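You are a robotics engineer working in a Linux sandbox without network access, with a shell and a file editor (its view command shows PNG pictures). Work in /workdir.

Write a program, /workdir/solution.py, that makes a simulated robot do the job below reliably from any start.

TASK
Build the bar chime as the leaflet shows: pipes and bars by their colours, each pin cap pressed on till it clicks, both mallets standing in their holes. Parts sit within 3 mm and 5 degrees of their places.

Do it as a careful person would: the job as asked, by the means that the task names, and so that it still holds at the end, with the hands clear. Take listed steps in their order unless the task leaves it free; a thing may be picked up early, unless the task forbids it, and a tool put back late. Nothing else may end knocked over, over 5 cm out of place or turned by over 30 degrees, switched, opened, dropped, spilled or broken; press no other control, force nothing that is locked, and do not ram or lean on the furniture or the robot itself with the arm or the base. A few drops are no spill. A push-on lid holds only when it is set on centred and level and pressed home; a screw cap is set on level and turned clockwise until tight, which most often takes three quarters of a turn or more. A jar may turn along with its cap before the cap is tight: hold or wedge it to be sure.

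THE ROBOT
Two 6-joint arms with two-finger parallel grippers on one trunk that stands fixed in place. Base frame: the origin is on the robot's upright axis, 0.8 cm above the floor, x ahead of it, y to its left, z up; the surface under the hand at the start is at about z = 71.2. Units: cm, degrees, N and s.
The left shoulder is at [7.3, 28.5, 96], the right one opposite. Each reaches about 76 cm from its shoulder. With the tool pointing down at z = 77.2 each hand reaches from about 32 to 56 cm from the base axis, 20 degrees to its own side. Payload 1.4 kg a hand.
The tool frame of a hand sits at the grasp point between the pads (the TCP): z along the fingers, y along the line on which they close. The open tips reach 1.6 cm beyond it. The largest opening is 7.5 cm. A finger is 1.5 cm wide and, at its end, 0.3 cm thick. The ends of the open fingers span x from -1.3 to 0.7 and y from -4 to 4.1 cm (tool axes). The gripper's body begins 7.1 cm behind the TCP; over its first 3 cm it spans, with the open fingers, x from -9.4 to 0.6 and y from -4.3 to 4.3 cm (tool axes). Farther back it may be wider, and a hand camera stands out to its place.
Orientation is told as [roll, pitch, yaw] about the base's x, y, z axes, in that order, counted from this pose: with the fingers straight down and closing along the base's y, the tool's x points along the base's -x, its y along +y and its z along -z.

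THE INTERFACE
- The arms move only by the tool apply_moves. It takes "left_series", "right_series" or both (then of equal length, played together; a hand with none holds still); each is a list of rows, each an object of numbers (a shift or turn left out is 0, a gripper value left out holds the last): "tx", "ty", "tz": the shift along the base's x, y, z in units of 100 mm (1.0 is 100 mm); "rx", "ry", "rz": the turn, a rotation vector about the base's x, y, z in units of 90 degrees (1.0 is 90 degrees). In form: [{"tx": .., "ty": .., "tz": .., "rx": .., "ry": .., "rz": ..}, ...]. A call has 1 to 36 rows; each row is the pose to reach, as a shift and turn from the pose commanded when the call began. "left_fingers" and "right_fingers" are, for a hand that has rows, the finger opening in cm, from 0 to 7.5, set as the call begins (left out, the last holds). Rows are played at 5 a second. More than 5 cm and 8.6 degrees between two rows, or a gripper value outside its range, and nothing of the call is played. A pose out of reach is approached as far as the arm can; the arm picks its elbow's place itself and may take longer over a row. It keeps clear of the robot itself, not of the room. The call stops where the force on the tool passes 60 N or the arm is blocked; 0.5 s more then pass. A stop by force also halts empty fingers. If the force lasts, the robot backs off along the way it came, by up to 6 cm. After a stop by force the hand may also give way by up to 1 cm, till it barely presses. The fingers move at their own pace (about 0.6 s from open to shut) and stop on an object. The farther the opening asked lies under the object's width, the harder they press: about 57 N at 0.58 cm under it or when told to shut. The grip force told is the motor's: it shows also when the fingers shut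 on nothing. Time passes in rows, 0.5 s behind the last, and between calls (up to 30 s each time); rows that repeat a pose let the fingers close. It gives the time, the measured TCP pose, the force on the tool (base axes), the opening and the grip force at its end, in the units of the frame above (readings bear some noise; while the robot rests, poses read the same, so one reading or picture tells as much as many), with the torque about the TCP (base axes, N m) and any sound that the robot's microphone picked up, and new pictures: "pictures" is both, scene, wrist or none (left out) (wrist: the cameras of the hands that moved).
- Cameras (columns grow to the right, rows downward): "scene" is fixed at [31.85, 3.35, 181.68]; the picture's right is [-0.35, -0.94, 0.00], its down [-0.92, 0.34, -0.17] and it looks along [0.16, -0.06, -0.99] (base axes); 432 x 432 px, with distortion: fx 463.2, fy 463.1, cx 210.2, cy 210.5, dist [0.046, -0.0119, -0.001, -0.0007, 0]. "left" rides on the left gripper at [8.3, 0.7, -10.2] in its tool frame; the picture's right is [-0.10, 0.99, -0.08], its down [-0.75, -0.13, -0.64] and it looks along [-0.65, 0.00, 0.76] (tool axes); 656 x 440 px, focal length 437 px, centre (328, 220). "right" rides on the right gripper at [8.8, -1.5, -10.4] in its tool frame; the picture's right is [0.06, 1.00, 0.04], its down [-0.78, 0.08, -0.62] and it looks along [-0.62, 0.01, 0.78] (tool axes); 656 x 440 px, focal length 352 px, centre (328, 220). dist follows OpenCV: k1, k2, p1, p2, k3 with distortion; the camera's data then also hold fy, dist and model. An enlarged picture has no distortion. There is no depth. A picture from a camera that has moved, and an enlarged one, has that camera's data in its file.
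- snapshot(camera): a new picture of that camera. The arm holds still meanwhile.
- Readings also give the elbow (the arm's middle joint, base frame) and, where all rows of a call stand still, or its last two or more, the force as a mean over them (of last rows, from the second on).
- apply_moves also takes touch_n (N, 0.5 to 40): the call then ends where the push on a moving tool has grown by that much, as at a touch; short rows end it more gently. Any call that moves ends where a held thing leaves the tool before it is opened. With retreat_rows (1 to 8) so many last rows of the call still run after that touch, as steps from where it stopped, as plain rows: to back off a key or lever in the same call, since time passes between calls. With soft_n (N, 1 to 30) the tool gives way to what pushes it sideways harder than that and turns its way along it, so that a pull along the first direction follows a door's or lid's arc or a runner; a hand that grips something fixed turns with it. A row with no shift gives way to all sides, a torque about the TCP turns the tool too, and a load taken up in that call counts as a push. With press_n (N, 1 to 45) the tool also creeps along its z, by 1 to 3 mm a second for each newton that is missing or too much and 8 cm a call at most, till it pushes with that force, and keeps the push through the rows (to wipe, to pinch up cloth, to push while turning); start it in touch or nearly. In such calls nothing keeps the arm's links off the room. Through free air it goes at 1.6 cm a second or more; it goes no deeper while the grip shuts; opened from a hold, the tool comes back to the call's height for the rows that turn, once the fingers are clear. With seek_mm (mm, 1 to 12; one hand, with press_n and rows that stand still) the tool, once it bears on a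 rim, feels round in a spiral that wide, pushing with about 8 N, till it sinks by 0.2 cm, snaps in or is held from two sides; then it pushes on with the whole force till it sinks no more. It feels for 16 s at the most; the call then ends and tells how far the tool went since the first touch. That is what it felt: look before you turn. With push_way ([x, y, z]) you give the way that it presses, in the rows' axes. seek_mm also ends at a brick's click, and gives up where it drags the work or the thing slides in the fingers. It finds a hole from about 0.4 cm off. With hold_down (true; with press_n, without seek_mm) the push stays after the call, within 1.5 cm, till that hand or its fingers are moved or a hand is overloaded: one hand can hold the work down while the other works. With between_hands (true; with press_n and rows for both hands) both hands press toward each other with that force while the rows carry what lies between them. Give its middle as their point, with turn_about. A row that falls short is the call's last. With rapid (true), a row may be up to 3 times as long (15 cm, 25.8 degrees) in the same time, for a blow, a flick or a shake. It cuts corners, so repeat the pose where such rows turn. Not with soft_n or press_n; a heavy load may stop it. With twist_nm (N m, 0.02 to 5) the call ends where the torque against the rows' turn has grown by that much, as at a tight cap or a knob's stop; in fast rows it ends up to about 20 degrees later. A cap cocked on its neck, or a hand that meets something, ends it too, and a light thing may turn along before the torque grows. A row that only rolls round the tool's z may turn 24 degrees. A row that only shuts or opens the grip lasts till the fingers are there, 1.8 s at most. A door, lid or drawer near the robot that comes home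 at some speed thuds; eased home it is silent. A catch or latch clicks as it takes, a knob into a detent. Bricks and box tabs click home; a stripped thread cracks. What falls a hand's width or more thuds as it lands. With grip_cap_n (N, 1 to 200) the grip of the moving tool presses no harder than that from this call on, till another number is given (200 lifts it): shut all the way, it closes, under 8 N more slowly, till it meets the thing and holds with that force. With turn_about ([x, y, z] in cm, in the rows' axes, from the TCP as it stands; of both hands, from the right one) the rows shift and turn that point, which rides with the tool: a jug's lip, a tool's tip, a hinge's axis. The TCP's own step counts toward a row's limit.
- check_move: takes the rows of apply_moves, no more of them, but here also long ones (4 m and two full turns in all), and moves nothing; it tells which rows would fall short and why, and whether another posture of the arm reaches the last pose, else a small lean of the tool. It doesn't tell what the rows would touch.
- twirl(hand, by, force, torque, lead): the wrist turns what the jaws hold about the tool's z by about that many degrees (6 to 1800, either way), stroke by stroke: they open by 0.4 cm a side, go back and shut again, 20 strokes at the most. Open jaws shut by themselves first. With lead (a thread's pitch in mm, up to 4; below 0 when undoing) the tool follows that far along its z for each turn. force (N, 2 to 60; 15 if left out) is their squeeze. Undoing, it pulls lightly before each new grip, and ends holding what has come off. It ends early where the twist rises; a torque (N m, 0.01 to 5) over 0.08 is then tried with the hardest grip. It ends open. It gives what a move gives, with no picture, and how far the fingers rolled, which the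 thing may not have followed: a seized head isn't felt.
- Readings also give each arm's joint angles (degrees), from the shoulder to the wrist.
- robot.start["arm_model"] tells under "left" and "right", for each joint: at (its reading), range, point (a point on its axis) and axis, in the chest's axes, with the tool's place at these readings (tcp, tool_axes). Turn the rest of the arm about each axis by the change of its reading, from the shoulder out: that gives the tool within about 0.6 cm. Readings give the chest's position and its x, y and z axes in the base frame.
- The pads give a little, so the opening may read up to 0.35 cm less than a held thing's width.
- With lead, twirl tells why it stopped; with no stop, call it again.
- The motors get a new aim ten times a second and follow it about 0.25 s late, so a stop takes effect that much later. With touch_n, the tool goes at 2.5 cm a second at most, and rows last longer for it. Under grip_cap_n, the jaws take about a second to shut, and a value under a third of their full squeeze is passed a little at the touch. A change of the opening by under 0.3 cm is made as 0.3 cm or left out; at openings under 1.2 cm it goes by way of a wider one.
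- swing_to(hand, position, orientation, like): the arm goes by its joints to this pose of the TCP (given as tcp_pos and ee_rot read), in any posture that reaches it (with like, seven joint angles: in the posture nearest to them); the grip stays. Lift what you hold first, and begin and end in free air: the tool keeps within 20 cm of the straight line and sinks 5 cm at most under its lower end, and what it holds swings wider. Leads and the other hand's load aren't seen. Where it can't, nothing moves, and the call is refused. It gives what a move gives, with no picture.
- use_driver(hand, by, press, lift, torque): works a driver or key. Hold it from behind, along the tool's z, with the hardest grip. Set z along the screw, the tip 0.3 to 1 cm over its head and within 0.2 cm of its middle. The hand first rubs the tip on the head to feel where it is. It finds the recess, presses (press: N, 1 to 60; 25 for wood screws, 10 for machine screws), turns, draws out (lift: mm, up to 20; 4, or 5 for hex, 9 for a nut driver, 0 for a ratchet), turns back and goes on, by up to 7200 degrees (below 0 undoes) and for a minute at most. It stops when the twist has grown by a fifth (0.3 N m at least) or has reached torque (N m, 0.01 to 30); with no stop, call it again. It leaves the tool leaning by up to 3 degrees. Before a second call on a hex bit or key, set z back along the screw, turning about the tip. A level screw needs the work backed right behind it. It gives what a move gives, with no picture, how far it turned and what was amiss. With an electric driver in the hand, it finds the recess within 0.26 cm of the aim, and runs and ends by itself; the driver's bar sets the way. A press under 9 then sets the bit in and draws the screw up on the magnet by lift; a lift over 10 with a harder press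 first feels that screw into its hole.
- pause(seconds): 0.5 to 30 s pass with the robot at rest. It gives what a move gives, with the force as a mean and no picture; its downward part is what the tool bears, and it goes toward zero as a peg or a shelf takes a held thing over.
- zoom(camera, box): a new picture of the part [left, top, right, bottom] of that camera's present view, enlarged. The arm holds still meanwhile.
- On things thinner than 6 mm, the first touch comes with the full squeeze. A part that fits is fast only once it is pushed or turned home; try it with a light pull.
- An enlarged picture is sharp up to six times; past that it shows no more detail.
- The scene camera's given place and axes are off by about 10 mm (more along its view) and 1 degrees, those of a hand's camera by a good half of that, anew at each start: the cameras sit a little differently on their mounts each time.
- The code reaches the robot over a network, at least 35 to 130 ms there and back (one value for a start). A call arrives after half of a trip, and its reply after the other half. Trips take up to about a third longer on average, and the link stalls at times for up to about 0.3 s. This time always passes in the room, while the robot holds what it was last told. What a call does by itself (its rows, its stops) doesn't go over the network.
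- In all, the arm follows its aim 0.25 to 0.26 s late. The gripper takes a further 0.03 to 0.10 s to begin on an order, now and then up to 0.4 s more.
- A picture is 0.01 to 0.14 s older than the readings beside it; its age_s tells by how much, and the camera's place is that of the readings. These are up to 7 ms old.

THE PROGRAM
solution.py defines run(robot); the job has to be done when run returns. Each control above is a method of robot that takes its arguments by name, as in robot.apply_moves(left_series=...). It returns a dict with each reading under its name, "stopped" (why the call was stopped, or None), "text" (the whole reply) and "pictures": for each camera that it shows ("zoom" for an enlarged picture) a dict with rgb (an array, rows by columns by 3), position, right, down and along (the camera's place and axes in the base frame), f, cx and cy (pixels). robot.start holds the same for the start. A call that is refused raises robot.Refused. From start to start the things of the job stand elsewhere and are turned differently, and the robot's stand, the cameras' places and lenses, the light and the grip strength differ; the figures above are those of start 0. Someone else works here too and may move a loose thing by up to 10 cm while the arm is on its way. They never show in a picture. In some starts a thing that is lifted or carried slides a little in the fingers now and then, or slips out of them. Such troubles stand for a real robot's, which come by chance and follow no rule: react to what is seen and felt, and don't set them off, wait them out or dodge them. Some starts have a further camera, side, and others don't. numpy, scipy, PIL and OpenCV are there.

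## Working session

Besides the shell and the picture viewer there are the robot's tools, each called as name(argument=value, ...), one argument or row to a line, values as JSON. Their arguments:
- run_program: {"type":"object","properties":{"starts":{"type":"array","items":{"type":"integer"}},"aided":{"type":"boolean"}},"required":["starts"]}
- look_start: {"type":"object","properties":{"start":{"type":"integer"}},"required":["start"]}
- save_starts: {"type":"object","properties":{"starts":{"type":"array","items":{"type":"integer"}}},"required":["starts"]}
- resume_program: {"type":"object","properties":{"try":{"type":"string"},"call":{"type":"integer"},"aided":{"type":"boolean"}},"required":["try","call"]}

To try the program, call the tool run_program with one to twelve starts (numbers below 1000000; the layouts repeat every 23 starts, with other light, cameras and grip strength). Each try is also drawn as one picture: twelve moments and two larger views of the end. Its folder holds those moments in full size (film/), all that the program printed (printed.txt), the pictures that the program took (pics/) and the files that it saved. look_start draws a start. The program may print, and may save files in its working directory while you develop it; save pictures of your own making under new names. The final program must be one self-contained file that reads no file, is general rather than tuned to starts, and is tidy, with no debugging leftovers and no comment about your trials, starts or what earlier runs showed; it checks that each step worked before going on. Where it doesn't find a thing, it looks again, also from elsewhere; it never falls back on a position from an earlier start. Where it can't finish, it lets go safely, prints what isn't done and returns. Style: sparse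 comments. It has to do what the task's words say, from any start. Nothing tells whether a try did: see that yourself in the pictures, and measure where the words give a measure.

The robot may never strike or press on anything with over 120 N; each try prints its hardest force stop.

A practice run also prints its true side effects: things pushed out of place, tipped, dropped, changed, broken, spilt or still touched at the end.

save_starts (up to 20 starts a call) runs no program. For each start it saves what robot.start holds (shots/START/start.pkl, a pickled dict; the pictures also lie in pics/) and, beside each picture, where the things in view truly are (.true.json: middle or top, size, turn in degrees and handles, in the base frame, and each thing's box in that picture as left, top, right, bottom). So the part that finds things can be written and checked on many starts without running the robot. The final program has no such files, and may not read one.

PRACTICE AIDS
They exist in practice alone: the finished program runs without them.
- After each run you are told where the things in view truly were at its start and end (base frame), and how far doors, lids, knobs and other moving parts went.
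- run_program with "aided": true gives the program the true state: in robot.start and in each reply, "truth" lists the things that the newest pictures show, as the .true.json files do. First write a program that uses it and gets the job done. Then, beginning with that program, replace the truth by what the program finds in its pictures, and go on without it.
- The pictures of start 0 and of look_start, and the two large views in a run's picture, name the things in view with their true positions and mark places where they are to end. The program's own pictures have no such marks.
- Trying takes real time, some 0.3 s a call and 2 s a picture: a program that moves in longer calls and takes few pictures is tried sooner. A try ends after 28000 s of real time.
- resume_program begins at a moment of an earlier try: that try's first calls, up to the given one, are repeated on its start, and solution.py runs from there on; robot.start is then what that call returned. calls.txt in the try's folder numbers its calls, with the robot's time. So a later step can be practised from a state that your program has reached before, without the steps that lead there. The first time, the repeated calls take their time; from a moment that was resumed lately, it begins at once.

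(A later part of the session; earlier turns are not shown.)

run_program(
  starts=[0,1,2,3,4,5,6,7,8,9,10,11],
)

```text
start 0: the simulator could not run this start; take another

start 1: the simulator could not run this start; take another

start 2: the simulator could not run this start; take another

start 3: the program ran to its end; ended at 8 s after 2 calls; force stops 0; side effects: none; picture: runs/008_start3/film.png
truly, at the start (base frame, cm): red collared pipe middle [47.5, -22.8, 76.2], turned 5.0 degrees; red tone bar middle [40.6, 38.3, 73.9], turned -86.0 degrees; orange collared pipe middle [52.1, -18.2, 75.8], turned -79.0 degrees; orange tone bar middle [39.9, 49.2, 73.9], turned -86.0 degrees; yellow collared pipe middle [48.6, -5.8, 75.4], turned 173.0 degrees; yellow tone bar middle [40.9, 32.9, 73.9], turned -86.0 degrees; green collared pipe middle [43.5, -11.0, 74.9], turned 53.0 degrees; green tone bar middle [40.2, 43.7, 73.9], turned -86.0 degrees; blue collared pipe middle [43.3, -21.7, 74.7], turned -120.0 degrees; blue tone bar middle [35.0, 10.2, 73.7], turned -158.0 degrees; purple collared pipe middle [41.1, -6.5, 74.3], turned 119.0 degrees; purple tone bar middle [41.1, 15.4, 73.9], turned -158.0 degrees; chime mallet middle [55.9, -9.3, 81.0], turned -86.0 degrees; chime mallet middle [56.4, -17.4, 81.0], turned -86.0 degrees; pin cap middle [34.1, 2.6, 73.3], turned -18.0 degrees; pin cap middle [33.2, -9.5, 72.0], turned 139.0 degrees
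truly, at the end (base frame, cm): red collared pipe middle [47.5, -22.8, 76.2], turned 5.0 degrees; red tone bar middle [40.6, 38.3, 73.9], turned -86.0 degrees; orange collared pipe middle [52.1, -18.2, 75.8], turned -79.0 degrees; orange tone bar middle [39.9, 49.2, 73.9], turned -86.0 degrees; yellow collared pipe middle [48.6, -5.8, 75.4], turned 173.0 degrees; yellow tone bar middle [40.9, 32.9, 73.9], turned -86.0 degrees; green collared pipe middle [43.5, -11.0, 74.9], turned 53.0 degrees; green tone bar middle [40.2, 43.7, 73.9], turned -86.0 degrees; blue collared pipe middle [43.3, -21.7, 74.7], turned -120.0 degrees; blue tone bar middle [35.0, 10.2, 73.7], turned -158.0 degrees; purple collared pipe middle [41.1, -6.5, 74.3], turned 119.0 degrees; purple tone bar middle [41.1, 15.4, 73.9], turned -158.0 degrees; chime mallet middle [55.9, -9.3, 81.0], turned -86.0 degrees; chime mallet middle [56.4, -17.4, 81.0], turned -86.0 degrees; pin cap middle [34.1, 2.6, 73.3], turned -18.0 degrees; pin cap middle [33.2, -9.5, 72.0], turned 139.0 degrees
Traceback (most recent call last):
  File "solution.py", line 1374, in run
    try: main(REC)
         ~~~~^^^^^
  File "solution.py", line 1379, in main
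    for a in J.arms: J.park(a)
                     ~~~~~~^^^
  File "solution.py", line 1242, in park
    arm.run(arm.sweep(arm.T, above) + arm.sweep(above, T))
    ~~~~~~~^^^^^^^^^^^^^^^^^^^^^^^^^^^^^^^^^^^^^^^^^^^^^^^
  File "solution.py", line 834, in run
    raise Trouble(f"{self.side} arm: {stopped}")
<run_path>.Trouble: right arm: stopped in row 14 (right hand): the arm was blocked; the commanded pose is now the measured one

calls 3 real 5 cpu 1

start 4: the program ran to its end; ended at 96 s after 62 calls; force stops 0; side effects: none; picture: runs/008_start4/film.png
truly, at the start (base frame, cm): red collared pipe middle [45.9, -22.7, 76.5], turned 28.0 degrees; red tone bar middle [35.1, 30.1, 74.2], turned -75.0 degrees; orange collared pipe middle [45.3, -15.1, 76.1], turned -167.0 degrees; orange tone bar middle [32.3, 40.6, 74.2], turned -75.0 degrees; yellow collared pipe middle [54.0, -18.3, 75.7], turned 143.0 degrees; yellow tone bar middle [36.5, 24.8, 74.2], turned -75.0 degrees; green collared pipe middle [49.8, -15.8, 75.2], turned -9.0 degrees; green tone bar middle [33.7, 35.3, 74.2], turned -75.0 degrees; blue collared pipe middle [55.8, -29.8, 75.0], turned 52.0 degrees; blue tone bar middle [34.7, 4.7, 74.2], turned -159.0 degrees; purple collared pipe middle [50.2, -26.5, 74.6], turned 167.0 degrees; purple tone bar middle [41.3, 4.6, 74.2], turned 13.0 degrees; chime mallet middle [59.4, -13.8, 81.3], turned -75.0 degrees; chime mallet middle [61.6, -22.1, 81.4], turned -75.0 degrees; pin cap middle [29.8, -10.1, 72.2], turned 108.0 degrees; pin cap middle [36.1, -18.7, 72.2], turned -139.0 degrees
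truly, at the end (base frame, cm): red collared pipe middle [45.9, -22.7, 76.5], turned 28.0 degrees; red tone bar middle [35.1, 30.1, 74.2], turned -75.0 degrees; orange collared pipe middle [45.3, -15.1, 76.1], turned -167.0 degrees; orange tone bar middle [32.3, 40.6, 74.2], turned -75.0 degrees; yellow collared pipe middle [54.0, -18.3, 75.7], turned 143.0 degrees; yellow tone bar middle [36.5, 24.8, 74.2], turned -75.0 degrees; green collared pipe middle [49.8, -15.8, 75.2], turned -9.0 degrees; green tone bar middle [33.7, 35.3, 74.2], turned -75.0 degrees; blue collared pipe middle [55.8, -29.8, 75.0], turned 52.0 degrees; blue tone bar middle [34.7, 4.7, 74.2], turned -159.0 degrees; purple collared pipe middle [50.2, -26.5, 74.6], turned 167.0 degrees; purple tone bar middle [41.3, 4.6, 74.2], turned 13.0 degrees; chime mallet middle [59.4, -13.8, 81.3], turned -75.0 degrees; chime mallet middle [61.6, -22.1, 81.4], turned -75.0 degrees; pin cap middle [29.8, -10.1, 72.2], turned 108.0 degrees; pin cap middle [36.1, -18.7, 72.2], turned -139.0 degrees
[53.61  8.72 80.37] 0.9870494257854376 ['purple bar']
calls 63 real 113 cpu 24

start 5: the program ran to its end; ended at 92 s after 57 calls; force stops 0; side effects: none; picture: runs/008_start5/film.png
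truly, at the start (base frame, cm): red collared pipe middle [54.6, -23.3, 77.5], turned 68.0 degrees; red tone bar middle [36.6, 30.2, 75.0], turned -78.0 degrees; orange collared pipe middle [61.6, -32.2, 77.0], turned -154.0 degrees; orange tone bar middle [34.2, 41.5, 75.0], turned -78.0 degrees; yellow collared pipe middle [52.5, -12.7, 76.6], turned -77.0 degrees; yellow tone bar middle [37.8, 24.5, 75.0], turned -78.0 degrees; green collared pipe middle [48.5, -24.4, 76.1], turned 9.0 degrees; green tone bar middle [35.4, 35.8, 75.0], turned -78.0 degrees; blue collared pipe middle [48.9, -16.4, 75.8], turned 96.0 degrees; blue tone bar middle [34.6, 0.5, 75.0], turned 19.0 degrees; purple collared pipe middle [50.1, -32.4, 75.4], turned -100.0 degrees; purple tone bar middle [39.3, 3.3, 75.0], turned -161.0 degrees; chime mallet middle [60.0, -17.9, 82.7], turned -78.0 degrees; chime mallet middle [61.9, -26.7, 82.7], turned -78.0 degrees; pin cap middle [36.3, -13.4, 74.3], turned 176.0 degrees; pin cap middle [40.7, -16.0, 74.3], turned 170.0 degrees
truly, at the end (base frame, cm): red collared pipe middle [54.6, -23.3, 77.5], turned 68.0 degrees; red tone bar middle [36.6, 30.2, 75.0], turned -78.0 degrees; orange collared pipe middle [61.6, -32.2, 77.0], turned -154.0 degrees; orange tone bar middle [34.2, 41.5, 75.0], turned -78.0 degrees; yellow collared pipe middle [52.5, -12.7, 76.6], turned -77.0 degrees; yellow tone bar middle [37.8, 24.5, 75.0], turned -78.0 degrees; green collared pipe middle [48.5, -24.4, 76.1], turned 9.0 degrees; green tone bar middle [35.4, 35.8, 75.0], turned -78.0 degrees; blue collared pipe middle [48.9, -16.4, 75.8], turned 96.0 degrees; blue tone bar middle [34.6, 0.5, 75.0], turned 19.0 degrees; purple collared pipe middle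 [50.1, -32.4, 75.4], turned -100.0 degrees; purple tone bar middle [39.3, 3.3, 75.0], turned -161.0 degrees; chime mallet middle [60.0, -17.9, 82.7], turned -78.0 degrees; chime mallet middle [61.9, -26.7, 82.7], turned -78.0 degrees; pin cap middle [36.3, -13.4, 74.3], turned 176.0 degrees; pin cap middle [40.7, -16.0, 74.3], turned 170.0 degrees
[54.73  6.51 81.92] 1.0481035021196625 []
calls 58 real 124 cpu 23

start 6: the program ran to its end; ended at 57 s after 27 calls; force stops 0; side effects: none; picture: runs/008_start6/film.png
truly, at the start (base frame, cm): red collared pipe middle [44.2, 4.8, 78.1], turned 146.0 degrees; red tone bar middle [22.4, 42.9, 75.7], turned -57.0 degrees; orange collared pipe middle [54.5, -10.2, 77.7], turned -59.0 degrees; orange tone bar middle [16.2, 52.4, 75.7], turned -57.0 degrees; yellow collared pipe middle [51.3, 8.8, 77.3], turned -8.0 degrees; yellow tone bar middle [25.5, 38.2, 75.7], turned -57.0 degrees; green collared pipe middle [57.6, -2.8, 76.8], turned 152.0 degrees; green tone bar middle [19.3, 47.7, 75.7], turned -57.0 degrees; blue collared pipe middle [63.2, -7.6, 76.5], turned -30.0 degrees; blue tone bar middle [36.3, 19.2, 75.7], turned -140.0 degrees; purple collared pipe middle [49.2, -2.2, 76.1], turned 115.0 degrees; purple tone bar middle [29.5, 19.3, 75.7], turned -152.0 degrees; chime mallet middle [60.7, 7.6, 83.1], turned -57.0 degrees; chime mallet middle [65.5, 0.3, 83.1], turned -57.0 degrees; pin cap middle [33.6, 1.4, 73.7], turned 154.0 degrees; pin cap middle [37.2, -1.5, 73.7], turned -53.0 degrees
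truly, at the end (base frame, cm): red collared pipe middle [44.2, 4.8, 78.1], turned 146.0 degrees; red tone bar middle [22.4, 42.9, 75.7], turned -57.0 degrees; orange collared pipe middle [54.5, -10.2, 77.7], turned -59.0 degrees; orange tone bar middle [16.2, 52.4, 75.7], turned -57.0 degrees; yellow collared pipe middle [51.3, 8.8, 77.3], turned -8.0 degrees; yellow tone bar middle [25.5, 38.2, 75.7], turned -57.0 degrees; green collared pipe middle [57.6, -2.8, 76.8], turned 152.0 degrees; green tone bar middle [19.3, 47.7, 75.7], turned -57.0 degrees; blue collared pipe middle [63.2, -7.6, 76.5], turned -30.0 degrees; blue tone bar middle [36.3, 19.2, 75.7], turned -140.0 degrees; purple collared pipe middle [49.2, -2.2, 76.1], turned 115.0 degrees; purple tone bar middle [29.5, 19.3, 75.7], turned -152.0 degrees; chime mallet middle [60.7, 7.6, 83.1], turned -57.0 degrees; chime mallet middle [65.5, 0.3, 83.1], turned -57.0 degrees; pin cap middle [33.6, 1.4, 73.7], turned 154.0 degrees; pin cap middle [37.2, -1.5, 73.7], turned -53.0 degrees
Traceback (most recent call last):
  File "solution.py", line 1374, in run
    try: main(REC)
         ~~~~^^^^^
  File "solution.py", line 1380, in main
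    J.find_bench(); J.calibrate(); J.survey()
                    ~~~~~~~~~~~^^
  File "solution.py", line 1312, in calibrate
    sightings += self.sight_frame(arm)
                 ~~~~~~~~~~~~~~~~^^^^^
  File "solution.py", line 1287, in sight_frame
    self.travel(arm, poses[k], width)
    ~~~~~~~~~~~^^^^^^^^^^^^^^^^^^^^^^
  File "solution.py", line 1232, in travel
    arm.run(self.plan.route(arm, T, max(width or 0, arm.width)), width)
    ~~~~~~~^^^^^^^^^^^^^^^^^^^^^^^^^^^^^^^^^^^^^^^^^^^^^^^^^^^^^^^^^^^^
  File "solution.py", line 834, in run
    raise Trouble(f"{self.side} arm: {stopped}")
<run_path>.Trouble: right arm: stopped in row 17 (right hand): the arm was blocked; the commanded pose is now the measured one

calls 28 real 56 cpu 9

start 7: the program ran to its end; ended at 8 s after 2 calls; force stops 0; side effects: none; picture: runs/008_start7/film.png
truly, at the start (base frame, cm): red collared pipe middle [52.8, -11.0, 77.0], turned -163.0 degrees; red tone bar middle [33.6, 51.4, 74.5], turned -79.0 degrees; orange collared pipe middle [50.5, -2.4, 76.5], turned -158.0 degrees; orange tone bar middle [31.3, 62.7, 74.5], turned -79.0 degrees; yellow collared pipe middle [52.0, 8.9, 76.1], turned 103.0 degrees; yellow tone bar middle [34.7, 45.8, 74.5], turned -79.0 degrees; green collared pipe middle [44.8, -11.5, 75.6], turned -165.0 degrees; green tone bar middle [32.4, 57.1, 74.5], turned -79.0 degrees; blue collared pipe middle [44.0, -4.8, 75.3], turned 59.0 degrees; blue tone bar middle [38.3, 25.1, 74.5], turned -169.0 degrees; purple collared pipe middle [43.4, 6.9, 74.9], turned 74.0 degrees; purple tone bar middle [33.1, 25.1, 74.5], turned -175.0 degrees; chime mallet middle [56.3, 3.3, 82.1], turned -79.0 degrees; chime mallet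 middle [58.0, -5.4, 82.1], turned -79.0 degrees; pin cap middle [33.8, 6.1, 73.8], turned 16.0 degrees; pin cap middle [30.1, 4.2, 72.4], turned -51.0 degrees
truly, at the end (base frame, cm): red collared pipe middle [52.8, -11.0, 77.0], turned -163.0 degrees; red tone bar middle [33.6, 51.4, 74.5], turned -79.0 degrees; orange collared pipe middle [50.5, -2.4, 76.5], turned -158.0 degrees; orange tone bar middle [31.3, 62.7, 74.5], turned -79.0 degrees; yellow collared pipe middle [52.0, 8.9, 76.1], turned 103.0 degrees; yellow tone bar middle [34.7, 45.8, 74.5], turned -79.0 degrees; green collared pipe middle [44.8, -11.5, 75.6], turned -165.0 degrees; green tone bar middle [32.4, 57.1, 74.5], turned -79.0 degrees; blue collared pipe middle [44.0, -4.8, 75.3], turned 59.0 degrees; blue tone bar middle [38.3, 25.1, 74.5], turned -169.0 degrees; purple collared pipe middle [43.4, 6.9, 74.9], turned 74.0 degrees; purple tone bar middle [33.1, 25.1, 74.5], turned -175.0 degrees; chime mallet middle [56.3, 3.3, 82.1], turned -79.0 degrees; chime mallet middle [58.0, -5.4, 82.1], turned -79.0 degrees; pin cap middle [33.8, 6.1, 73.8], turned 16.0 degrees; pin cap middle [30.1, 4.2, 72.4], turned -51.0 degrees
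Traceback (most recent call last):
  File "solution.py", line 1374, in run
    try: main(REC)
         ~~~~^^^^^
  File "solution.py", line 1379, in main
    for a in J.arms: J.park(a)
                     ~~~~~~^^^
  File "solution.py", line 1242, in park
    arm.run(arm.sweep(arm.T, above) + arm.sweep(above, T))
    ~~~~~~~^^^^^^^^^^^^^^^^^^^^^^^^^^^^^^^^^^^^^^^^^^^^^^^
  File "solution.py", line 834, in run
    raise Trouble(f"{self.side} arm: {stopped}")
<run_path>.Trouble: right arm: stopped in row 15 (right hand): the arm was blocked; the commanded pose is now the measured one

calls 3 real 5 cpu 1

start 8: the simulator could not run this start; take another

start 9: the program ran to its end; ended at 9 s after 2 calls; force stops 0; side effects: none; picture: runs/008_start9/film.png
truly, at the start (base frame, cm): red collared pipe middle [51.3, -17.0, 76.1], turned -140.0 degrees; red tone bar middle [36.9, 37.9, 73.8], turned -82.0 degrees; orange collared pipe middle [52.4, -10.7, 75.7], turned -14.0 degrees; orange tone bar middle [35.4, 48.8, 73.8], turned -82.0 degrees; yellow collared pipe middle [51.4, -21.7, 75.3], turned -78.0 degrees; yellow tone bar middle [37.7, 32.5, 73.8], turned -82.0 degrees; green collared pipe middle [43.8, -20.4, 74.8], turned -82.0 degrees; green tone bar middle [36.2, 43.4, 73.8], turned -82.0 degrees; blue collared pipe middle [39.0, -13.2, 74.6], turned -94.0 degrees; blue tone bar middle [40.0, 12.8, 73.8], turned -172.0 degrees; purple collared pipe middle [37.6, -3.2, 74.2], turned -119.0 degrees; purple tone bar middle [34.4, 12.0, 73.8], turned 8.0 degrees; chime mallet middle [55.9, -8.5, 81.0], turned -82.0 degrees; chime mallet middle [57.1, -17.3, 81.0], turned -82.0 degrees; pin cap middle [27.3, 1.4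, 71.8], turned 144.0 degrees; pin cap middle [35.5, -5.9, 73.1], turned -105.0 degrees
truly, at the end (base frame, cm): red collared pipe middle [51.3, -17.0, 76.1], turned -140.0 degrees; red tone bar middle [36.9, 37.9, 73.8], turned -82.0 degrees; orange collared pipe middle [52.4, -10.7, 75.7], turned -14.0 degrees; orange tone bar middle [35.4, 48.8, 73.8], turned -82.0 degrees; yellow collared pipe middle [51.4, -21.7, 75.3], turned -78.0 degrees; yellow tone bar middle [37.7, 32.5, 73.8], turned -82.0 degrees; green collared pipe middle [43.8, -20.4, 74.8], turned -82.0 degrees; green tone bar middle [36.2, 43.4, 73.8], turned -82.0 degrees; blue collared pipe middle [39.0, -13.2, 74.6], turned -94.0 degrees; blue tone bar middle [40.0, 12.8, 73.8], turned -172.0 degrees; purple collared pipe middle [37.6, -3.2, 74.2], turned -119.0 degrees; purple tone bar middle [34.4, 12.0, 73.8], turned 8.0 degrees; chime mallet middle [55.9, -8.5, 81.0], turned -82.0 degrees; chime mallet middle [57.1, -17.3, 81.0], turned -82.0 degrees; pin cap middle [27.3, 1.4, 71.8], turned 144.0 degrees; pin cap middle [35.5, -5.9, 73.1], turned -105.0 degrees
Traceback (most recent call last):
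  File "solution.py", line 1374, in run
    try: main(REC)
         ~~~~^^^^^
  File "solution.py", line 1379, in main
    for a in J.arms: J.park(a)
                     ~~~~~~^^^
  File "solution.py", line 1242, in park
    arm.run(arm.sweep(arm.T, above) + arm.sweep(above, T))
    ~~~~~~~^^^^^^^^^^^^^^^^^^^^^^^^^^^^^^^^^^^^^^^^^^^^^^^
  File "solution.py", line 834, in run
    raise Trouble(f"{self.side} arm: {stopped}")
<run_path>.Trouble: right arm: stopped in row 15 (right hand): the arm was blocked; the commanded pose is now the measured one

calls 3 real 5 cpu 1

start 10: the program ran to its end; ended at 9 s after 2 calls; force stops 0; side effects: none; picture: runs/008_start10/film.png
truly, at the start (base frame, cm): red collared pipe middle [48.6, -7.2, 77.0], turned 79.0 degrees; red tone bar middle [36.5, 38.7, 74.6], turned -85.0 degrees; orange collared pipe middle [45.4, -19.2, 76.5], turned 68.0 degrees; orange tone bar middle [35.5, 50.0, 74.6], turned -85.0 degrees; yellow collared pipe middle [39.2, -20.7, 76.1], turned -27.0 degrees; yellow tone bar middle [37.0, 33.1, 74.6], turned -85.0 degrees; green collared pipe middle [51.0, -22.9, 75.6], turned 102.0 degrees; green tone bar middle [36.0, 44.4, 74.6], turned -85.0 degrees; blue collared pipe middle [39.9, -15.3, 75.3], turned -92.0 degrees; blue tone bar middle [32.1, 9.1, 74.6], turned 13.0 degrees; purple collared pipe middle [37.0, -12.5, 75.0], turned 48.0 degrees; purple tone bar middle [38.3, 12.5, 74.6], turned 5.0 degrees; chime mallet middle [53.7, -10.6, 82.0], turned -85.0 degrees; chime mallet middle [54.5, -19.4, 82.0], turned -85.0 degrees; pin cap middle [27.5, 0.8, 72.5], turned 72.0 degrees; pin cap middle [28.4, -6.2, 72.5], turned -4.0 degrees
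truly, at the end (base frame, cm): red collared pipe middle [48.6, -7.2, 77.0], turned 79.0 degrees; red tone bar middle [36.5, 38.7, 74.6], turned -85.0 degrees; orange collared pipe middle [45.4, -19.2, 76.5], turned 68.0 degrees; orange tone bar middle [35.5, 50.0, 74.6], turned -85.0 degrees; yellow collared pipe middle [39.2, -20.7, 76.1], turned -27.0 degrees; yellow tone bar middle [37.0, 33.1, 74.6], turned -85.0 degrees; green collared pipe middle [51.0, -22.9, 75.6], turned 102.0 degrees; green tone bar middle [36.0, 44.4, 74.6], turned -85.0 degrees; blue collared pipe middle [39.9, -15.3, 75.3], turned -92.0 degrees; blue tone bar middle [32.1, 9.1, 74.6], turned 13.0 degrees; purple collared pipe middle [37.0, -12.5, 75.0], turned 48.0 degrees; purple tone bar middle [38.3, 12.5, 74.6], turned 5.0 degrees; chime mallet middle [53.7, -10.6, 82.0], turned -85.0 degrees; chime mallet middle [54.5, -19.4, 82.0], turned -85.0 degrees; pin cap middle [27.5, 0.8, 72.5], turned 72.0 degrees; pin cap middle [28.4, -6.2, 72.5], turned -4.0 degrees
Traceback (most recent call last):
  File "solution.py", line 1374, in run
    try: main(REC)
         ~~~~^^^^^
  File "solution.py", line 1379, in main
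    for a in J.arms: J.park(a)
                     ~~~~~~^^^
  File "solution.py", line 1242, in park
    arm.run(arm.sweep(arm.T, above) + arm.sweep(above, T))
    ~~~~~~~^^^^^^^^^^^^^^^^^^^^^^^^^^^^^^^^^^^^^^^^^^^^^^^
  File "solution.py", line 834, in run
    raise Trouble(f"{self.side} arm: {stopped}")
<run_path>.Trouble: right arm: stopped in row 15 (right hand): the arm was blocked; the commanded pose is now the measured one

calls 3 real 5 cpu 1

start 11: the program ran to its end; ended at 93 s after 59 calls; force stops 0; side effects: none; picture: runs/008_start11/film.png
truly, at the start (base frame, cm): red collared pipe middle [54.8, -7.4, 76.1], turned -67.0 degrees; red tone bar middle [27.4, 32.6, 73.8], turned -59.0 degrees; orange collared pipe middle [61.0, -12.4, 75.7], turned -17.0 degrees; orange tone bar middle [21.9, 41.9, 73.8], turned -59.0 degrees; yellow collared pipe middle [58.6, -18.5, 75.3], turned -115.0 degrees; yellow tone bar middle [30.2, 28.0, 73.8], turned -59.0 degrees; green collared pipe middle [47.7, -8.1, 74.9], turned 60.0 degrees; green tone bar middle [24.7, 37.3, 73.8], turned -59.0 degrees; blue collared pipe middle [54.3, -14.2, 74.6], turned 122.0 degrees; blue tone bar middle [38.3, 10.9, 73.8], turned -158.0 degrees; purple collared pipe middle [63.5, -15.7, 74.2], turned -102.0 degrees; purple tone bar middle [35.5, 5.6, 73.8], turned -158.0 degrees; chime mallet middle [62.6, -2.8, 80.9], turned -59.0 degrees; chime mallet middle [66.8, -10.0, 80.9], turned -59.0 degrees; pin cap middle [37.5, -10.4, 71.9], turned -145.0 degrees; pin cap middle [43.7, -11.4, 73.2], turned -177.0 degrees
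truly, at the end (base frame, cm): red collared pipe middle [54.8, -7.4, 76.1], turned -67.0 degrees; red tone bar middle [27.4, 32.6, 73.8], turned -59.0 degrees; orange collared pipe middle [61.0, -12.4, 75.7], turned -17.0 degrees; orange tone bar middle [21.9, 41.9, 73.8], turned -59.0 degrees; yellow collared pipe middle [58.6, -18.5, 75.3], turned -115.0 degrees; yellow tone bar middle [30.2, 28.0, 73.8], turned -59.0 degrees; green collared pipe middle [47.7, -8.1, 74.9], turned 60.0 degrees; green tone bar middle [24.7, 37.3, 73.8], turned -59.0 degrees; blue collared pipe middle [54.3, -14.2, 74.6], turned 122.0 degrees; blue tone bar middle [38.3, 10.9, 73.8], turned -158.0 degrees; purple collared pipe middle [63.5, -15.7, 74.2], turned -102.0 degrees; purple tone bar middle [35.5, 5.6, 73.8], turned -158.0 degrees; chime mallet middle [62.6, -2.8, 80.9], turned -59.0 degrees; chime mallet middle [66.8, -10.0, 80.9], turned -59.0 degrees; pin cap middle [37.5, -10.4, 71.9], turned -145.0 degrees; pin cap middle [43.7, -11.4, 73.2], turned -177.0 degrees
[50.76 17.12 80.29] 0.9792566596278893 ['red pipe', 'green pipe']
calls 60 real 124 cpu 23
```

```bash
cd /workdir && wc -l src/*.py && cat build.sh dev/hook.py dev/m1.py
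```

```text
  457 src/1_vis.py
  189 src/2_kit.py
  194 src/3_arm.py
  185 src/4_bench.py
  169 src/5_plan.py
  161 src/6_job.py
 1355 total
#!/bin/sh
cd /workdir; cat src/*.py "$@" > solution.py


# ---- dev hooks
import pickle as _pk, time as _time, traceback as _tb
np.set_printoptions(precision=2,suppress=True,linewidth=200)
class Rec:
    """Records replies (without pixels) for offline replay."""
    def __init__(s,robot): s.r=robot; s.start=robot.start; s.Refused=robot.Refused; s.log=[]; s.keep('start',{},robot.start); s.t0=_time.time()
    def keep(s,name,kw,r):
        s.log.append((name,{k:v for k,v in kw.items() if 'series' not in k},{**r,'pictures':{c:{k:v for k,v in p.items() if k!='rgb'} for c,p in r.get('pictures',{}).items()}}))
    def __getattr__(s,name):
        def f(**kw):
            r=getattr(s.r,name)(**kw); s.keep(name,kw,r); return r
        return f
    def save(s): _pk.dump(s.log,open('rec.pkl','wb'))
def run(robot):
    global REC
    REC=Rec(robot)
    try: main(REC)
    except Exception: print(_tb.format_exc())
    REC.save(); print('calls',len(REC.log),'real',round(_time.time()-REC.t0),'cpu',round(_time.process_time()))
def main(robot):
    J=Eyes(robot)
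    for a in J.arms: J.park(a)
    J.find_bench(); J.calibrate(); J.survey()
    print(J.bench.T[:3,3],J.bench.s,[p.name for p in J.bench.parts if p.T is None])
```

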